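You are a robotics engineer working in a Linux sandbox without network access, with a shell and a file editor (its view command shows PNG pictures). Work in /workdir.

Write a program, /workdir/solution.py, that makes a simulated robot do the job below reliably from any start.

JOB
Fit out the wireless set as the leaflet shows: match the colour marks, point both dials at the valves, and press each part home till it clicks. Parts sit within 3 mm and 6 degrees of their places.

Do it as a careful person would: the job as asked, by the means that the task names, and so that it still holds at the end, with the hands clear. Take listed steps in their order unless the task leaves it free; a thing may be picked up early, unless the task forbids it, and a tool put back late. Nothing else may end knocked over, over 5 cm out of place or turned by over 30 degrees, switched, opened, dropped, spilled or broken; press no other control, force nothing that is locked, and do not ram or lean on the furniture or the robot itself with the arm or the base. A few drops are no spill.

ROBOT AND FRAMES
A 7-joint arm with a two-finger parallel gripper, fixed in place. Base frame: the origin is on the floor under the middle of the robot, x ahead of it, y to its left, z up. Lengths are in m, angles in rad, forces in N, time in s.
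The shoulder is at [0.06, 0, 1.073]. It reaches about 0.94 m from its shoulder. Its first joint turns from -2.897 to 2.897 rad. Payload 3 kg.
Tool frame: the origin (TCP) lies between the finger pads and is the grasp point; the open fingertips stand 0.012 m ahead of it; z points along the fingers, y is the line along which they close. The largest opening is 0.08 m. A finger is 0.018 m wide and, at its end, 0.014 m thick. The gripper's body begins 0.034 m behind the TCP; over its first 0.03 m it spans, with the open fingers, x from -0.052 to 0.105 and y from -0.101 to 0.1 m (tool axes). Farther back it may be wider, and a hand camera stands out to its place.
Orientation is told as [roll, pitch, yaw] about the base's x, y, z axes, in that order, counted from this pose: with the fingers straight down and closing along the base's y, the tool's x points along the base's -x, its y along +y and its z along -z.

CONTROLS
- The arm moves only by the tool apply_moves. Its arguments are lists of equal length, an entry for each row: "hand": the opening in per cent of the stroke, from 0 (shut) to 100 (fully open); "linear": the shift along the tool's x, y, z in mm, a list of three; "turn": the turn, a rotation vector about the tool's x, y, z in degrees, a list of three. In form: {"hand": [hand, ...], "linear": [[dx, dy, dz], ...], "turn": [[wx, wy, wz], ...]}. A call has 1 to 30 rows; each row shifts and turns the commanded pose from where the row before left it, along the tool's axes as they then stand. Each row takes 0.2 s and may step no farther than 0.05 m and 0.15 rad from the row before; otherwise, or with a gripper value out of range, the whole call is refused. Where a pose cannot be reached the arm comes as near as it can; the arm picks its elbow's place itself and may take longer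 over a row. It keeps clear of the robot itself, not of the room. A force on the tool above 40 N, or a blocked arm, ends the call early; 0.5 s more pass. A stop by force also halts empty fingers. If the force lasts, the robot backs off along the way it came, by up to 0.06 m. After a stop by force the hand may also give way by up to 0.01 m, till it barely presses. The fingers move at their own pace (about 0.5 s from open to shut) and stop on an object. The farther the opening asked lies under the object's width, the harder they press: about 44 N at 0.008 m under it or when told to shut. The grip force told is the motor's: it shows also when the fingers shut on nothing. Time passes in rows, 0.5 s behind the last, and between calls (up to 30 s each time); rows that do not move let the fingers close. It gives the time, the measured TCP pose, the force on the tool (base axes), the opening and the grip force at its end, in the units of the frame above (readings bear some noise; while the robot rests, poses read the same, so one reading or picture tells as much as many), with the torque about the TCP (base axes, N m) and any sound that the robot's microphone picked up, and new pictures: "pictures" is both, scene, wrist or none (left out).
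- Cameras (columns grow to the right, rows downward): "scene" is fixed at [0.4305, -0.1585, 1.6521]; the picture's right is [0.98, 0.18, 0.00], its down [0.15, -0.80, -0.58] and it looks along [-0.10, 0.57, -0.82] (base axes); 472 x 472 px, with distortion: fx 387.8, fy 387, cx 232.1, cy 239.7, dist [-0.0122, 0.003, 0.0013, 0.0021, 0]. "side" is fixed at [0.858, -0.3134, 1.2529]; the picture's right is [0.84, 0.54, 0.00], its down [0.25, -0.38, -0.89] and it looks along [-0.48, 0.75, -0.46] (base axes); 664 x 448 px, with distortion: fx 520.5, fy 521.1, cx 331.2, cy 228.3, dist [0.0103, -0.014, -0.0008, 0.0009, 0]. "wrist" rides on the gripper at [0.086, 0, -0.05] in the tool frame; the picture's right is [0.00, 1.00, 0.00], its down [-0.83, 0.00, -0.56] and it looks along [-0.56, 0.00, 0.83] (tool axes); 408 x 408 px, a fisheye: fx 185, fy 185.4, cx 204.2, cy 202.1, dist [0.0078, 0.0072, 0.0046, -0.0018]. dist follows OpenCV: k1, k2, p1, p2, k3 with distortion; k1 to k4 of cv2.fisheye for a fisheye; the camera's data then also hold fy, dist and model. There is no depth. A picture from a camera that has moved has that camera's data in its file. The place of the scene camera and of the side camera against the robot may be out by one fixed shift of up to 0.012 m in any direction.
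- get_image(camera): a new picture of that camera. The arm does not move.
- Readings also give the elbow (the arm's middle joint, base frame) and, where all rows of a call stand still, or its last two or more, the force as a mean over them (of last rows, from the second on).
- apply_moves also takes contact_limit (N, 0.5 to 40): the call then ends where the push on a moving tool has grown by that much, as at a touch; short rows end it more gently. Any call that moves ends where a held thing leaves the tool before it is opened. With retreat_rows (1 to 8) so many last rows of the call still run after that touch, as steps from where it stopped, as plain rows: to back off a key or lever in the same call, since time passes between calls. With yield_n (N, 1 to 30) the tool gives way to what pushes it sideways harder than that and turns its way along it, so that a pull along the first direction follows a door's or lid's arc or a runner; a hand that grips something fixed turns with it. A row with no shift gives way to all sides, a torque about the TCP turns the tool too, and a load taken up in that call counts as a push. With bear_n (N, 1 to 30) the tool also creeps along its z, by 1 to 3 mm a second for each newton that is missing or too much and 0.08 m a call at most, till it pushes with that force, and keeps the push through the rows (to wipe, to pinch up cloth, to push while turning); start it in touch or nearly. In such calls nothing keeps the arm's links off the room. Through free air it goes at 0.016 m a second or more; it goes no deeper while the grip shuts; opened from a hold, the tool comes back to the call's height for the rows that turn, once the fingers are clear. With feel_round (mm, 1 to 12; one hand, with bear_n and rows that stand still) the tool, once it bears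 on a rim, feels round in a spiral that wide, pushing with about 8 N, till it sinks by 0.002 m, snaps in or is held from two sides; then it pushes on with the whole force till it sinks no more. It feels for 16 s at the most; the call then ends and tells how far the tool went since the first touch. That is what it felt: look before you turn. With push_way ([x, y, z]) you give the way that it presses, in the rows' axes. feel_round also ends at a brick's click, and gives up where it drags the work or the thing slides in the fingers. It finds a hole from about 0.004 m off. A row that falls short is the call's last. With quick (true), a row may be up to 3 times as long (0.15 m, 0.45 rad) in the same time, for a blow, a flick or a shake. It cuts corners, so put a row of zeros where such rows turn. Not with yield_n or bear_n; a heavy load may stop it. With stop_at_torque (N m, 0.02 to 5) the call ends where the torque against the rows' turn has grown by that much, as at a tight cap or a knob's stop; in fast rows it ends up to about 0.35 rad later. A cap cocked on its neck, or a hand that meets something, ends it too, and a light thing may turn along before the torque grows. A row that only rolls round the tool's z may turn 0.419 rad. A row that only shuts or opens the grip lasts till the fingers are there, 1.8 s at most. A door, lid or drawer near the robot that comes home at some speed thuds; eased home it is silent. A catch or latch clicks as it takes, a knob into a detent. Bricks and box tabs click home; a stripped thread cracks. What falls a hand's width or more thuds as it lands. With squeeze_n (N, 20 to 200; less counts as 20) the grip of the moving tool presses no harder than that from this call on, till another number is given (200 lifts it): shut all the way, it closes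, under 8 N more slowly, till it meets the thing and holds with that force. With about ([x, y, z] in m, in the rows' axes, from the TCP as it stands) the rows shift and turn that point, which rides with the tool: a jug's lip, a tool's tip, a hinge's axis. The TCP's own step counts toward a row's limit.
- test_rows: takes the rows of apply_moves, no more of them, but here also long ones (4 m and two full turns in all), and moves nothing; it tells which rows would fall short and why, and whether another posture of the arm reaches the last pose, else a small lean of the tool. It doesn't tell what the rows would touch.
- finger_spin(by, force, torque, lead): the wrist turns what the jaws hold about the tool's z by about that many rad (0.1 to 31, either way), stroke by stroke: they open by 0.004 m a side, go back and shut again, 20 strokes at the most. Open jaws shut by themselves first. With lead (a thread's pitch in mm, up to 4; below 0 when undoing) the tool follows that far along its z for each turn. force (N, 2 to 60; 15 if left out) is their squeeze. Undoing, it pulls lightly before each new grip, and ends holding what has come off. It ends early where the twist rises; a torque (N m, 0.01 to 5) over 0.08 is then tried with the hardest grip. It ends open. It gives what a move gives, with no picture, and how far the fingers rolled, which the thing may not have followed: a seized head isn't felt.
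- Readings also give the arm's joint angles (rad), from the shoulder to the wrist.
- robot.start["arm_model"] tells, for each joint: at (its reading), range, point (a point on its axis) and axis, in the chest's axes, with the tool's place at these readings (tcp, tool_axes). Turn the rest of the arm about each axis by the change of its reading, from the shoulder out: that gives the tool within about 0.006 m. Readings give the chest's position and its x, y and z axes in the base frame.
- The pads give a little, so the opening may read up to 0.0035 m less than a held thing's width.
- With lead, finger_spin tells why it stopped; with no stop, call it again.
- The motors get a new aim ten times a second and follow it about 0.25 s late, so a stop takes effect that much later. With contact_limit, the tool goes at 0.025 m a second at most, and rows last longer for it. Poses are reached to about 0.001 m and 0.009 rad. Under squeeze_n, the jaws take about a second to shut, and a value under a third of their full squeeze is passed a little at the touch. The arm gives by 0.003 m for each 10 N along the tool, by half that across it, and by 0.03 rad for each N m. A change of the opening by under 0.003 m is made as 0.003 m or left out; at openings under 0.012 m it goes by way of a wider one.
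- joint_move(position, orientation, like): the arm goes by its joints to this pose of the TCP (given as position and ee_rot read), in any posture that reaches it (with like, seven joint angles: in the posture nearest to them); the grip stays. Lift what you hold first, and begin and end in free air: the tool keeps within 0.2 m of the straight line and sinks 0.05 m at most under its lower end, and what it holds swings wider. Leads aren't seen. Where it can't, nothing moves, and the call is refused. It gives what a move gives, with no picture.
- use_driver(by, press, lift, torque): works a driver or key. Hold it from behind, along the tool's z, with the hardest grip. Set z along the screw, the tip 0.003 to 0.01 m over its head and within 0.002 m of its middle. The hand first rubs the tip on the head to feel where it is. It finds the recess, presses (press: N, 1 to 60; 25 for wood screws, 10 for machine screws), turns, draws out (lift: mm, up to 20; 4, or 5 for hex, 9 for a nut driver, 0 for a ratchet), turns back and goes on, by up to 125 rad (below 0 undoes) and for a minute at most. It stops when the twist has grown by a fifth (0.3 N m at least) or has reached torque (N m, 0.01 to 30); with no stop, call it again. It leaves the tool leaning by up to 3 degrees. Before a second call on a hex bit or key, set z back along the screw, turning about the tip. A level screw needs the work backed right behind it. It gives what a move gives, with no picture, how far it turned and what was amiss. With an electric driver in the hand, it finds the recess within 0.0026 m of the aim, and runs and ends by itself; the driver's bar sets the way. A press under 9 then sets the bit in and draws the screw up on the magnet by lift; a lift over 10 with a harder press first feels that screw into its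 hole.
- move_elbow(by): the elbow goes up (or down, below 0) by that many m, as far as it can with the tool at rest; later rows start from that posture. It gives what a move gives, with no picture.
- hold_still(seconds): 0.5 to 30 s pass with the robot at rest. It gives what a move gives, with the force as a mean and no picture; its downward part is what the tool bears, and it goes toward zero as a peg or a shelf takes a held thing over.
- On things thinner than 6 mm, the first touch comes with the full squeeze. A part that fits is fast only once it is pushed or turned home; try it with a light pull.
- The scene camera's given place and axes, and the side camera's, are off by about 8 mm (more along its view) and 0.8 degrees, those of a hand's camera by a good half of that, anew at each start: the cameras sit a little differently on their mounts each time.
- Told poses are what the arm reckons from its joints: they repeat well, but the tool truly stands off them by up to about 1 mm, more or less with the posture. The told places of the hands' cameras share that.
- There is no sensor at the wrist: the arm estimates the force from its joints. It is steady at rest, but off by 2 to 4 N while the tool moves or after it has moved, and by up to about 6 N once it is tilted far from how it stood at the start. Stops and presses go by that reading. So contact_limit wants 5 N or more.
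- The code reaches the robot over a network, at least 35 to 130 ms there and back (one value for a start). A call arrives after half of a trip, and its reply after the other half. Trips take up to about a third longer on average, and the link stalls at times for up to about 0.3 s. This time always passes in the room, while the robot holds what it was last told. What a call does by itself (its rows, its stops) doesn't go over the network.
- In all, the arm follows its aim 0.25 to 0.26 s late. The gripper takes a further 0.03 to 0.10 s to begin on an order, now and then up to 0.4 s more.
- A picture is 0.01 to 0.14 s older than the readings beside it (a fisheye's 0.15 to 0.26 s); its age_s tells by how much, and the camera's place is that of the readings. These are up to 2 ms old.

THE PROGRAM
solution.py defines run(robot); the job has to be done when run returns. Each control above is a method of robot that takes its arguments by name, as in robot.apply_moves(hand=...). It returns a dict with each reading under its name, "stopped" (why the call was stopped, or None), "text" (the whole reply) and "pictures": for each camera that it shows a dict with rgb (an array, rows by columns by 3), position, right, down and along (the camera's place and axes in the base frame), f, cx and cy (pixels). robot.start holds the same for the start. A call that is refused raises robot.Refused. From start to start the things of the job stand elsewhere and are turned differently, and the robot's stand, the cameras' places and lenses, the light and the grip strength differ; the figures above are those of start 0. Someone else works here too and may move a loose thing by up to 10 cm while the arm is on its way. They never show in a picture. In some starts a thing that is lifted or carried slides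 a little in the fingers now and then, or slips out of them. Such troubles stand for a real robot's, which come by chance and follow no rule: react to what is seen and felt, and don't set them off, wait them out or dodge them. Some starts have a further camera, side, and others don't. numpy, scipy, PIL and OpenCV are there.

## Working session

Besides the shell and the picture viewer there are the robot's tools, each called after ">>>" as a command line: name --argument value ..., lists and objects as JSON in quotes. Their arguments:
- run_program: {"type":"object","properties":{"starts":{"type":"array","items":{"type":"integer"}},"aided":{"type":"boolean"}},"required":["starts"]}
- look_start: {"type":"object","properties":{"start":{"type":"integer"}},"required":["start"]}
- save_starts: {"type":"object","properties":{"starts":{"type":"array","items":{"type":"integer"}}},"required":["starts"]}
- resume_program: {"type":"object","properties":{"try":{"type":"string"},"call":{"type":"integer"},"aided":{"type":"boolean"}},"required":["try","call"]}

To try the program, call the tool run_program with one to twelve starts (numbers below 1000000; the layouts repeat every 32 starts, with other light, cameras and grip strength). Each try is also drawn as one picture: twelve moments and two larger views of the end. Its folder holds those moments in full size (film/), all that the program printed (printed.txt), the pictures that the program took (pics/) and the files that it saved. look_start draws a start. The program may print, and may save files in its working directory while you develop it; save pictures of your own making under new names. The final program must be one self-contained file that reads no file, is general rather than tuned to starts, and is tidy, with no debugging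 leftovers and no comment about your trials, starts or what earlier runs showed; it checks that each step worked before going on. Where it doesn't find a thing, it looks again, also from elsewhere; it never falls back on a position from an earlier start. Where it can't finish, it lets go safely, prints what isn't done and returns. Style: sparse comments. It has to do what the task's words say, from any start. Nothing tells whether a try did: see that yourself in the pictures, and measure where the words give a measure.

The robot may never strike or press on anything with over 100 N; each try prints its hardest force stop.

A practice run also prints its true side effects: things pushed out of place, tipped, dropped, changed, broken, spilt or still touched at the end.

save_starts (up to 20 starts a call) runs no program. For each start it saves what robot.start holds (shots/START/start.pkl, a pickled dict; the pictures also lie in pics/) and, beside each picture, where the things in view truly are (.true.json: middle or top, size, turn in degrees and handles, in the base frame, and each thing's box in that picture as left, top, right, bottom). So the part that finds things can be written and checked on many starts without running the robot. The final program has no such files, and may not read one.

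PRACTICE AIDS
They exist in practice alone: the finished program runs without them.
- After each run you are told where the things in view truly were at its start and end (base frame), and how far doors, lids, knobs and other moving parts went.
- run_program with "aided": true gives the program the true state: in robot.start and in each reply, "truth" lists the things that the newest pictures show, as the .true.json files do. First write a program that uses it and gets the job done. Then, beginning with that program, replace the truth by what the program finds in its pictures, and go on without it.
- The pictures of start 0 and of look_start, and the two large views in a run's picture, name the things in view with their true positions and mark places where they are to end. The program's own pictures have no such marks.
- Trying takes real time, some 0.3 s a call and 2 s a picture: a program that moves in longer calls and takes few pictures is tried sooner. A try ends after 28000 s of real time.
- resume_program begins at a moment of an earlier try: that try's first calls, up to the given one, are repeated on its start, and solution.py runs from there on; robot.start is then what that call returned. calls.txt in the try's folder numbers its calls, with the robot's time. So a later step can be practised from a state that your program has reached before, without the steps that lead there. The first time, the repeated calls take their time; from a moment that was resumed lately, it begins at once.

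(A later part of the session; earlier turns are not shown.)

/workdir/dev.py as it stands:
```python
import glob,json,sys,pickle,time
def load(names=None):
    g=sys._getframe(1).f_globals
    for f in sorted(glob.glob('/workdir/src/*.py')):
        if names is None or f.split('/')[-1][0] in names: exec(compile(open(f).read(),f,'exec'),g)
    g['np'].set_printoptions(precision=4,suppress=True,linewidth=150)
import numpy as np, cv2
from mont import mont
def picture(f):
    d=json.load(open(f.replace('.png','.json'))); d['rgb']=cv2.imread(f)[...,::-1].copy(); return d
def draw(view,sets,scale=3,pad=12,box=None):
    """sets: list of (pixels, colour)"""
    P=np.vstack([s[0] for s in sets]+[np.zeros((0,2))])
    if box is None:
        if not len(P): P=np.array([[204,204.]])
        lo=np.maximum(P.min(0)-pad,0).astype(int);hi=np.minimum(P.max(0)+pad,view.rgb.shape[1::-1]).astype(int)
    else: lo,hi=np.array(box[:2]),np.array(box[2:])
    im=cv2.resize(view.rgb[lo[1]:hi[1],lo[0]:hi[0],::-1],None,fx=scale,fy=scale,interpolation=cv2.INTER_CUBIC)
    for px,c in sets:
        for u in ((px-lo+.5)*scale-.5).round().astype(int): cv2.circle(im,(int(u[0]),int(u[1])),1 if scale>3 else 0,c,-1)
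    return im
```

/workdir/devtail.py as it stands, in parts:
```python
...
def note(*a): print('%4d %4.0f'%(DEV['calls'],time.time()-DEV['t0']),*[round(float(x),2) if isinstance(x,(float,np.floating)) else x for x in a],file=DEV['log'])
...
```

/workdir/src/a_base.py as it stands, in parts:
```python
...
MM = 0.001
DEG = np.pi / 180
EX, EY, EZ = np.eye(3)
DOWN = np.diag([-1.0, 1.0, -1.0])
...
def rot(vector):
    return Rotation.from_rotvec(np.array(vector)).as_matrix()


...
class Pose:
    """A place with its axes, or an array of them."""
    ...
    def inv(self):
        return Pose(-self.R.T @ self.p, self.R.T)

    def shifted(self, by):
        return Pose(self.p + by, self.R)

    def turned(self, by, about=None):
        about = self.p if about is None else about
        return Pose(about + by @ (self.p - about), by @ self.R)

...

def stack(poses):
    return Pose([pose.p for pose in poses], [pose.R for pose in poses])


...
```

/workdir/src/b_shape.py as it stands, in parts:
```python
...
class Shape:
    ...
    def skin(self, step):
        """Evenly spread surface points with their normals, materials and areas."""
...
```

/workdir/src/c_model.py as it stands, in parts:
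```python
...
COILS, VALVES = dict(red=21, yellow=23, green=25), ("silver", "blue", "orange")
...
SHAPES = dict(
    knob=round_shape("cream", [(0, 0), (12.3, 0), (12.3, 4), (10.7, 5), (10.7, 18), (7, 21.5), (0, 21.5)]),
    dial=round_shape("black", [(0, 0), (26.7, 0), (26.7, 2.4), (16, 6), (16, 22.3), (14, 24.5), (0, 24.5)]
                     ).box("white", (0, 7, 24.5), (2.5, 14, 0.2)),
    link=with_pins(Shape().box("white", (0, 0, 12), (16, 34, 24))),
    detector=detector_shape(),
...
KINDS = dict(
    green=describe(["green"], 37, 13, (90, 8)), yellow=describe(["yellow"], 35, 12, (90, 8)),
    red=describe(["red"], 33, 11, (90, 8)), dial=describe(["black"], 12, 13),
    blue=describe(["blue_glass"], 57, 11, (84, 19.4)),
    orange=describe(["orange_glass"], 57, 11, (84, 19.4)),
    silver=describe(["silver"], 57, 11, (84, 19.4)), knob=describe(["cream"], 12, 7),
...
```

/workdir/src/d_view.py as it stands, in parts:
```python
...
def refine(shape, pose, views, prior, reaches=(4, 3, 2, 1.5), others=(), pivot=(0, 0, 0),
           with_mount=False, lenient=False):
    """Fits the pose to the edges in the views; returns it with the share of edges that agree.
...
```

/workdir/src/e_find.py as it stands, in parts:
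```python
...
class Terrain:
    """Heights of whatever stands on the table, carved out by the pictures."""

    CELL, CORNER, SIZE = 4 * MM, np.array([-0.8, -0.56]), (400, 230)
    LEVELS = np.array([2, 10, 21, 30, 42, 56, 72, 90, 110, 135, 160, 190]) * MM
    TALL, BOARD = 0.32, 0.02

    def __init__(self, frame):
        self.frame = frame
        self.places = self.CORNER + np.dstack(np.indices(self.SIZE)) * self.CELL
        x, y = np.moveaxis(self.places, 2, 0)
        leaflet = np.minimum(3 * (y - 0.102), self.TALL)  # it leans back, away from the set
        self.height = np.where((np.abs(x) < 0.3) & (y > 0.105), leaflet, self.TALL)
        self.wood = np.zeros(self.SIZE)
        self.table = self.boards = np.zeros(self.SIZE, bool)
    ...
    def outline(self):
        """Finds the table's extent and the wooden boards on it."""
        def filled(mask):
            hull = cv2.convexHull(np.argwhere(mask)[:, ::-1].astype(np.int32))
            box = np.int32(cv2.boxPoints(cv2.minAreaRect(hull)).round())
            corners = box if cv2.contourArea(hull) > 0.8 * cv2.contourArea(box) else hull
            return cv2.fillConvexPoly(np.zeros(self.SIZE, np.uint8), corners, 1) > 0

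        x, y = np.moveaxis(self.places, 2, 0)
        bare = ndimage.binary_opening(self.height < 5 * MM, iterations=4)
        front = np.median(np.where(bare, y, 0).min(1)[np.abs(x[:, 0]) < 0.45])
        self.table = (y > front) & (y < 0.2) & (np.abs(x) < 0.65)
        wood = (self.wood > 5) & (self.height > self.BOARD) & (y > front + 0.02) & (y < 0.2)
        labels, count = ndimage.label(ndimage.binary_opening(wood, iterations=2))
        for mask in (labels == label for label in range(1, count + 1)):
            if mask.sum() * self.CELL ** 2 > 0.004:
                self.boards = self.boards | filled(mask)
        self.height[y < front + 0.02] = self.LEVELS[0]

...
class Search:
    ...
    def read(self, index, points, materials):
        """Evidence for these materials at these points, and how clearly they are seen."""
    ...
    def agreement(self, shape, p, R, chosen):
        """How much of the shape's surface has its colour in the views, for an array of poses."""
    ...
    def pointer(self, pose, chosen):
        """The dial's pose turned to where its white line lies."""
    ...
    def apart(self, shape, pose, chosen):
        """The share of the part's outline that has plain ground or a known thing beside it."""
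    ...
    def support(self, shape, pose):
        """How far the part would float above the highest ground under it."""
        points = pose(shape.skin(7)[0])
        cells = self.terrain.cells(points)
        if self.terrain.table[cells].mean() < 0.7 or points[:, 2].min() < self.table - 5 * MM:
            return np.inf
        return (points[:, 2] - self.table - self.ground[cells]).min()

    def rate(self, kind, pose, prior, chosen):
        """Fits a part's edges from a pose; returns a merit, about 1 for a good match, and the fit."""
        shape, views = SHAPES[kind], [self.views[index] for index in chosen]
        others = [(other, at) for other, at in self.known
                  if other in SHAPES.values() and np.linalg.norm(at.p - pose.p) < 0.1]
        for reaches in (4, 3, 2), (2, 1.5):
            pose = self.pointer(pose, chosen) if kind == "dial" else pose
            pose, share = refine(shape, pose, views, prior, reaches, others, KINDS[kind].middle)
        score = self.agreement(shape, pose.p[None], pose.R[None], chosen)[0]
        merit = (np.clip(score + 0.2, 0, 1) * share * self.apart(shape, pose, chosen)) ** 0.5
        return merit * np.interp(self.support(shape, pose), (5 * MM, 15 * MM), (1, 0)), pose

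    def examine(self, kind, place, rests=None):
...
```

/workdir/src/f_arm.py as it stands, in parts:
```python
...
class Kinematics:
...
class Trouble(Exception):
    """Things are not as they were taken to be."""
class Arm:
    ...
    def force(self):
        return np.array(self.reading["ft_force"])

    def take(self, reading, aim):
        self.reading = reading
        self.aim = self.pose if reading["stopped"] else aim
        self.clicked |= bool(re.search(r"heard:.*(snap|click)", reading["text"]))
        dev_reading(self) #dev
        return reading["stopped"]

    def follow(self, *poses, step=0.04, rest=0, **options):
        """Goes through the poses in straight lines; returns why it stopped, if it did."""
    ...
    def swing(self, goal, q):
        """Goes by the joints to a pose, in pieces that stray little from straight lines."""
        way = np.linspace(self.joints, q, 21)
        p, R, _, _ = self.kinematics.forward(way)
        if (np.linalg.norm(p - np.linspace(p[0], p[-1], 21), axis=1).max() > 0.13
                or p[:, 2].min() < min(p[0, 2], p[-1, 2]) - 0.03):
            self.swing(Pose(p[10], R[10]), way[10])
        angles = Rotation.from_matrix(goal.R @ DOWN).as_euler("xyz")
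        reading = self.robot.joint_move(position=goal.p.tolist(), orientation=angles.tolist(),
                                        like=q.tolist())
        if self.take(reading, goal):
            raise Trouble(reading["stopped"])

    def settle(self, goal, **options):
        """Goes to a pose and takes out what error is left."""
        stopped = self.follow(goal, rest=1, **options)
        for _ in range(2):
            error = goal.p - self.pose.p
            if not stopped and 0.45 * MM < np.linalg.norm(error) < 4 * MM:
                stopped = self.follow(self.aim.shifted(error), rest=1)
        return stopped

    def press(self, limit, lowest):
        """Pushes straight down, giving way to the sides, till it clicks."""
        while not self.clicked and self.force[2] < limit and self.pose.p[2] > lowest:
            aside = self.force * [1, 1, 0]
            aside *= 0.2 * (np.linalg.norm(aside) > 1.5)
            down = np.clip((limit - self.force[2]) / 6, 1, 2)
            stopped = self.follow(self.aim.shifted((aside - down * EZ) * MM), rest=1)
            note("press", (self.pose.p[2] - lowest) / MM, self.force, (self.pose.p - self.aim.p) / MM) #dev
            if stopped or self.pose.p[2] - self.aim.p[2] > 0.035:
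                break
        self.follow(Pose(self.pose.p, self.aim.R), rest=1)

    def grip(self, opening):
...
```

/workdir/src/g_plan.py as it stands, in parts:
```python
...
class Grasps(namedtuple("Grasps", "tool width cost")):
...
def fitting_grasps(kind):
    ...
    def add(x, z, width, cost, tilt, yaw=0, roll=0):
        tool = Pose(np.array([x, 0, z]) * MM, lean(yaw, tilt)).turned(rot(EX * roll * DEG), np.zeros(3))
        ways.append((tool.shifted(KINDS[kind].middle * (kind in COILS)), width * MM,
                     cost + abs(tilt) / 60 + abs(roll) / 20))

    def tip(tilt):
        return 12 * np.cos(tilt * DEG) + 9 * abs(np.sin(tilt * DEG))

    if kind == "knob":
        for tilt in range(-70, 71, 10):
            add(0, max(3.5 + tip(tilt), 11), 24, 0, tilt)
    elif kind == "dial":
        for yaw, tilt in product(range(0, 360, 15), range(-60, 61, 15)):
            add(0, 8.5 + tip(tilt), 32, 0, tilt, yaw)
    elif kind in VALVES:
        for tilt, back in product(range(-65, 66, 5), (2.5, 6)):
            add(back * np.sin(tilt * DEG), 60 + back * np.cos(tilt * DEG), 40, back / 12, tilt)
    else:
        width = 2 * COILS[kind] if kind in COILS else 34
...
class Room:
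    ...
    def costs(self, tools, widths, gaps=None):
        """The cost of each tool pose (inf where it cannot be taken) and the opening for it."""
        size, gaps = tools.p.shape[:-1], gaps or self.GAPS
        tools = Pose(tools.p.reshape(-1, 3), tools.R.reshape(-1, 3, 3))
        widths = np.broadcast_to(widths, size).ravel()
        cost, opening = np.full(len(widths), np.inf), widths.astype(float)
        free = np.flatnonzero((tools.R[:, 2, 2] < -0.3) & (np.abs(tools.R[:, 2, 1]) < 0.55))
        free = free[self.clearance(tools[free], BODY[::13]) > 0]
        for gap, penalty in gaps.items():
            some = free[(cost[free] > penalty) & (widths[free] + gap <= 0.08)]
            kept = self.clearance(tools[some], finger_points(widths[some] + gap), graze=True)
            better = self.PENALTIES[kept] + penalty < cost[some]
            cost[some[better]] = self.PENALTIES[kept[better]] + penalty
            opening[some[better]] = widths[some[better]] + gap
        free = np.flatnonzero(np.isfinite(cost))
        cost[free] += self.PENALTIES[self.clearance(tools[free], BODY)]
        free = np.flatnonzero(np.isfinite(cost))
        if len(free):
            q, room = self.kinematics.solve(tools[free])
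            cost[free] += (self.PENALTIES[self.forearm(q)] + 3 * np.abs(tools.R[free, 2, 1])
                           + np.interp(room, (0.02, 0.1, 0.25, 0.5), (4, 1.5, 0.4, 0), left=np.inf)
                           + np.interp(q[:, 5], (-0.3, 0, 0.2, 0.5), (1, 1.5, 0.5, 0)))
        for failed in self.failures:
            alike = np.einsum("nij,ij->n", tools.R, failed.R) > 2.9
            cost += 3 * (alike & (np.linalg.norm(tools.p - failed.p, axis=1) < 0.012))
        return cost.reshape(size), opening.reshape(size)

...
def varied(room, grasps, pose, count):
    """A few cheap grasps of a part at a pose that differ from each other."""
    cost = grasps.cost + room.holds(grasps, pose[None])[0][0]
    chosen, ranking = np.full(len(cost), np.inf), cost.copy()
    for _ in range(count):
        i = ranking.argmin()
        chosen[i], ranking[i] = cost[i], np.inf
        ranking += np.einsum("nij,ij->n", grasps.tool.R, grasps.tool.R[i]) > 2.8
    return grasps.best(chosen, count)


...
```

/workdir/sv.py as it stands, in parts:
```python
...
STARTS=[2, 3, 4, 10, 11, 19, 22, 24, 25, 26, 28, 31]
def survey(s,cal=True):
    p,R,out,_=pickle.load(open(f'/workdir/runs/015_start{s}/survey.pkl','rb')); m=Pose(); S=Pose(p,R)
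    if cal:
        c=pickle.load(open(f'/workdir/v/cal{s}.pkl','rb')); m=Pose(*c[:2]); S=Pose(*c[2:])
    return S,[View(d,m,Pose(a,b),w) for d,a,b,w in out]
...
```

View /workdir/v/a.png

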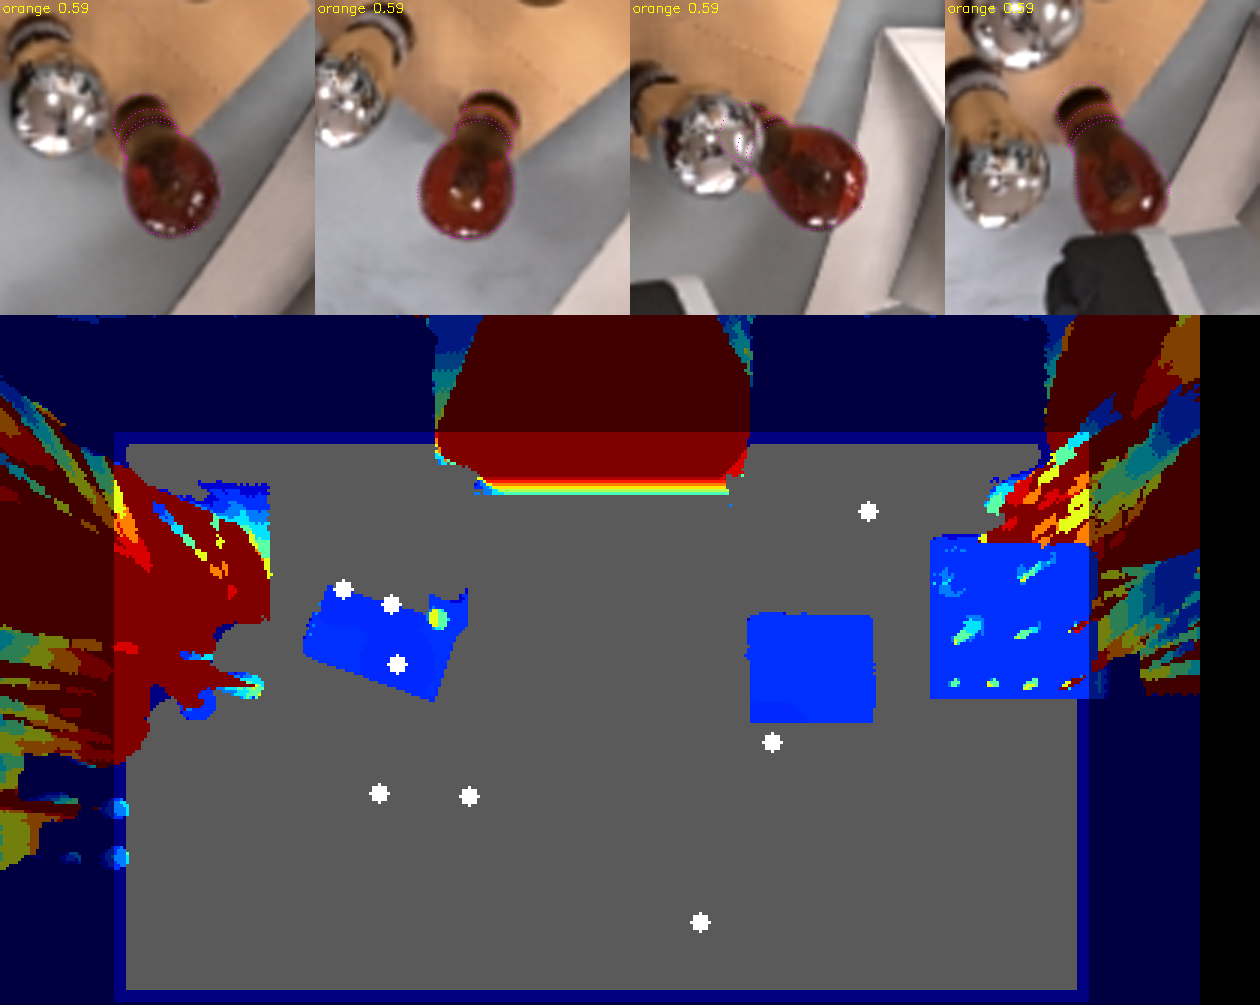

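```bash
cd /workdir; cat tr.py; python3 - <<'EOF'
from sv import *
import collections
for s in STARTS:
    res,H,B,Tb=pickle.load(open(f'v/found{s}.pkl','rb')); T=Terrain(Pose()); y=T.places[...,1]; S,V=survey(s)
    P=np.array([S.inv()(p) for k,p,R in res]); K=Kinematics(pickle.load(open(f'shots/{s}/start.pkl','rb')))
    print(s,'front',y[Tb].min().round(3),'parts x',P[:,0].min().round(3),P[:,0].max().round(3),'y',P[:,1].min().round(3),P[:,1].max().round(3),'shoulder',S.inv()(K.shoulder).round(2))
t=json.load(open('shots/4/pics/000_scene.true.json')) if os.path.exists('shots/4/pics/000_scene.true.json') else None
print(collections.Counter(a['name'] for a in (t if isinstance(t,list) else t['things'])))
EOF
```

```text
import json,glob,pickle
def truth(s):
    out=[]
    for f in sorted(glob.glob(f'shots/{s}/pics/*.true.json')):
        for t in json.load(open(f))['things']:
            if not any(t['name']==o['name'] and t.get('centre')==o.get('centre') for o in out): out.append(t)
    return out
2 front -0.432 parts x -0.365 0.435 y -0.325 0.055 shoulder [-0.02 -0.75  0.33]
3 front -0.432 parts x -0.416 0.385 y -0.344 0.05 shoulder [ 0.08 -0.65  0.33]
4 front -0.432 parts x -0.344 0.379 y -0.321 0.066 shoulder [ 0.18 -0.7   0.33]
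10 front -0.432 parts x -0.379 0.397 y -0.322 0.077 shoulder [-0.03 -0.72  0.33]
11 front -0.432 parts x -0.378 0.367 y -0.33 0.074 shoulder [-0.01 -0.67  0.33]
19 front -0.432 parts x -0.38 0.421 y -0.342 0.075 shoulder [-0.03 -0.72  0.33]
22 front -0.432 parts x -0.362 0.357 y -0.274 0.076 shoulder [ 0.07 -0.77  0.33]
24 front -0.432 parts x -0.397 0.385 y -0.342 0.103 shoulder [-0.03 -0.72  0.33]
25 front -0.432 parts x -0.334 0.387 y -0.33 0.086 shoulder [-0.12 -0.72  0.33]
26 front -0.432 parts x -0.352 0.428 y -0.312 0.075 shoulder [ 0.07 -0.77  0.33]
28 front -0.432 parts x -0.353 0.392 y -0.341 0.073 shoulder [ 0.12 -0.77  0.33]
31 front -0.428 parts x -0.344 0.448 y -0.311 0.11 shoulder [ 0.18 -0.65  0.33]
Counter({'silver valve': 3, 'small cream knob': 3, 'white link plug': 2, 'tuning dial': 2, 'blue valve': 1, 'orange valve': 1, 'red coil': 1, 'yellow coil': 1, 'green coil': 1, 'crystal detector': 1})
```

```bash
cd /workdir; python3 - <<'EOF'
def sub(p,*pairs):
    s=open(p).read()
    for a,b in zip(pairs[::2],pairs[1::2]):
        assert s.count(a)==1,(p,a,s.count(a)); s=s.replace(a,b)
    open(p,'w').write(s)
open('ed.py','w').write('''def sub(p,*pairs):
    p='/workdir/'+p; s=open(p).read()
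    for a,b in zip(pairs[::2],pairs[1::2]):
        assert s.count(a)==1,(p,a,s.count(a)); s=s.replace(a,b)
    open(p,'w').write(s)
''')
sub('src/e_find.py',
'''        front = np.median(np.where(bare, y, 0).min(1)[np.abs(x[:, 0]) < 0.45])
''','''        front = max(np.median(np.where(bare, y, 0).min(1)[np.abs(x[:, 0]) < 0.45]), -self.DEPTH)
''',
'''    TALL, BOARD = 0.32, 0.02
''','''    TALL, BOARD, DEPTH = 0.32, 0.02, 0.435
''',
'''    def rate(self, kind, pose, prior, chosen):
        """Fits a part's edges from a pose; returns a merit, about 1 for a good match, and the fit."""
        shape, views = SHAPES[kind], [self.views[index] for index in chosen]
        others = [(other, at) for other, at in self.known
                  if other in SHAPES.values() and np.linalg.norm(at.p - pose.p) < 0.1]
        for reaches in (4, 3, 2), (2, 1.5):
            pose = self.pointer(pose, chosen) if kind == "dial" else pose
            pose, share = refine(shape, pose, views, prior, reaches, others, KINDS[kind].middle)
        score = self.agreement(shape, pose.p[None], pose.R[None], chosen)[0]
        merit = (np.clip(score + 0.2, 0, 1) * share * self.apart(shape, pose, chosen)) ** 0.5
        return merit * np.interp(self.support(shape, pose), (5 * MM, 15 * MM), (1, 0)), pose
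''','''    def neighbours(self, pose):
        return [(other, at) for other, at in self.known
                if other in SHAPES.values() and np.linalg.norm(at.p - pose.p) < 0.1]

    def rate(self, kind, pose, prior, chosen):
        """Fits a part's edges from a pose; returns a merit, about 1 for a good match, and the fit."""
        shape, views = SHAPES[kind], [self.views[index] for index in chosen]
        others = self.neighbours(pose)
        for reaches in (4, 3, 2), (2, 1.5):
            pose = self.pointer(pose, chosen) if kind == "dial" else pose
            pose, share = refine(shape, pose, views, prior, reaches, others, KINDS[kind].middle)
        score = self.agreement(shape, pose.p[None], pose.R[None], chosen)[0]
        merit = (np.clip(score + 0.2, 0, 1) * share * self.apart(shape, pose, chosen)) ** 0.5
        in_sight = sum(self.read(index, pose(shape.skin(7)[0]), 0)[1].mean() for index in chosen)
        floating = np.interp(self.support(shape, pose), (5 * MM, 15 * MM), (0, 1))
        return merit * min(in_sight / 6, 1) * (1 - floating), pose

    def confirm(self, kind, pose, prior):
        """Fits a part to close views; returns the share of its edges that agree, and the fit.

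        A link is also tried end for end, and a coil turned about its ring."""
        middle, fits = KINDS[kind].middle, []
        for turn in (0, 180) if kind == "link" else (0, -10, 10, -22, 22) if kind in COILS else (0,):
            start = pose.turned(rot(pose.R[:, 0] * turn * DEG), pose(middle))
            fit, share = refine(SHAPES[kind], start, self.views, prior, (5, 3, 2, 2),
                                self.neighbours(pose), middle, lenient=True)
            fits.append((share - 0.05 * bool(turn), fit))
        return max(fits, key=lambda fit: fit[0])
''')
sub('src/g_plan.py','add(0, max(3.5 + tip(tilt), 11), 24, 0, tilt)','add(0, max(6 + tip(tilt), 11), 22, 0, tilt)')
sub('src/f_arm.py',
'''        angles = Rotation.from_matrix(goal.R @ DOWN).as_euler("xyz")
        reading = self.robot.joint_move(position=goal.p.tolist(), orientation=angles.tolist(),
                                        like=q.tolist())
        if self.take(reading, goal):
            raise Trouble(reading["stopped"])

    def settle(self, goal, **options):
        """Goes to a pose and takes out what error is left."""
        stopped = self.follow(goal, rest=1, **options)
        for _ in range(2):
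            error = goal.p - self.pose.p
            if not stopped and 0.45 * MM < np.linalg.norm(error) < 4 * MM:
                stopped = self.follow(self.aim.shifted(error), rest=1)
        return stopped

    def press(self, limit, lowest):
        """Pushes straight down, giving way to the sides, till it clicks."""
        while not self.clicked and self.force[2] < limit and self.pose.p[2] > lowest:
            aside = self.force * [1, 1, 0]
            aside *= 0.2 * (np.linalg.norm(aside) > 1.5)
            down = np.clip((limit - self.force[2]) / 6, 1, 2)
            stopped = self.follow(self.aim.shifted((aside - down * EZ) * MM), rest=1)
''','''            way, p, R = way[10:], p[10:], R[10:]
        angles = Rotation.from_matrix(goal.R @ DOWN).as_euler("xyz")
        try:
            stopped = self.take(self.robot.joint_move(
                position=goal.p.tolist(), orientation=angles.tolist(), like=q.tolist()), goal)
        except self.robot.Refused:
            note("refused", self.joints, q) #dev
            stopped = self.follow(*Pose(p, R)[2:-1:2], goal, step=0.03)
            if np.linalg.norm(self.pose.p - goal.p) > 0.01 or not alike(self.pose, goal, 5):
                stopped = stopped or "the arm fell short"
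        if stopped:
            raise Trouble(stopped)

    def settle(self, goal, tolerance=0.45 * MM, **options):
        """Goes to a pose and takes out what error is left."""
        stopped = self.follow(goal, **options)
        for _ in range(2):
            error = goal.p - self.pose.p
            if not stopped and tolerance < np.linalg.norm(error) < 4 * MM:
                stopped = self.follow(self.aim.shifted(error))
        return stopped

    def press(self, limit, lowest):
        """Pushes straight down, giving way to the sides, till it clicks."""
        while not self.clicked and self.force[2] < limit - 1.5 and self.pose.p[2] > lowest:
            aside = self.force * [1, 1, 0]
            aside *= 0.25 * (np.linalg.norm(aside) > 1.5)
            down = np.clip((limit - self.force[2]) / 2.2, 1.5, 5)
            stopped = self.follow(self.aim.shifted((aside - down * EZ) * MM), step=0.003)
''',
'''        self.follow(Pose(self.pose.p, self.aim.R), rest=1)
''','''        self.follow(Pose(self.pose.p, self.aim.R))
''')
sub('src/a_base.py','''def stack(poses):''','''def alike(a, b, degrees):
    """Whether the axes of two poses, or arrays of them, differ by less than so many degrees."""
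    return (a.R * b.R).sum((-1, -2)) > 1 + 2 * np.cos(degrees * DEG)


def stack(poses):''')
sub('src/g_plan.py','''            alike = np.einsum("nij,ij->n", tools.R, failed.R) > 2.9
            cost += 3 * (alike & (np.linalg.norm(tools.p - failed.p, axis=1) < 0.012))
''','''            cost += 3 * (alike(tools, failed, 18) & (np.linalg.norm(tools.p - failed.p, axis=1) < 0.012))
''','''        ranking += np.einsum("nij,ij->n", grasps.tool.R, grasps.tool.R[i]) > 2.8
''','''        ranking += alike(grasps.tool, grasps.tool[i], 26)
''')
EOF
grep -n "rest=1\|rest=0" src/*.py | wc -l; tail -5 runs/017_start4/printed.txt; cat runs/017_start4/*.txt | grep -i "dial" | tail -5 | cut -c1-300; ls runs/017_start4 | grep -v "^[md][0-9]"
```

```text
7
 141  777 recheck dial 0.87 moved [-0. -0.  0.] 0.45 ERR [-1.  -0.8 -0.1] tilt 0/0
 150  825 align dial 0.32 d [-0.2 -0.2 -0.1] [ 0.3 -0.6  0.2] set 0.72 [-0.5  0.1 -0.1] model ERR [-0.9  0.2 -0.2] tilt 0/0 fit ERR [-0.9  0.  -0.1] tilt 1/0
 165  896 PLAN fit dial [ -69. -292.   12.] -> [118. -67.] c0.3 (az84 ln15 cam+15) (az-150 ln15 cam+15)
 170  912 recheck dial 0.96 moved [-0.8  0.1  0. ] 0.22 ERR [-1.7 -0.  -0.1] tilt 0/0
 181  958 align dial 0.59 d [-1.2  0.2 -1. ] [ 0.  -0.3 -1. ] set 0.76 [ 0.2  0.7 -0.4] model ERR [ 0.7 -1.6 -0.2] tilt 0/0 fit ERR [-0.1 -0.5  0.4] tilt 0/0
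calls.txt
film
film.png
log.txt
pics
printed.txt
solution.py
```

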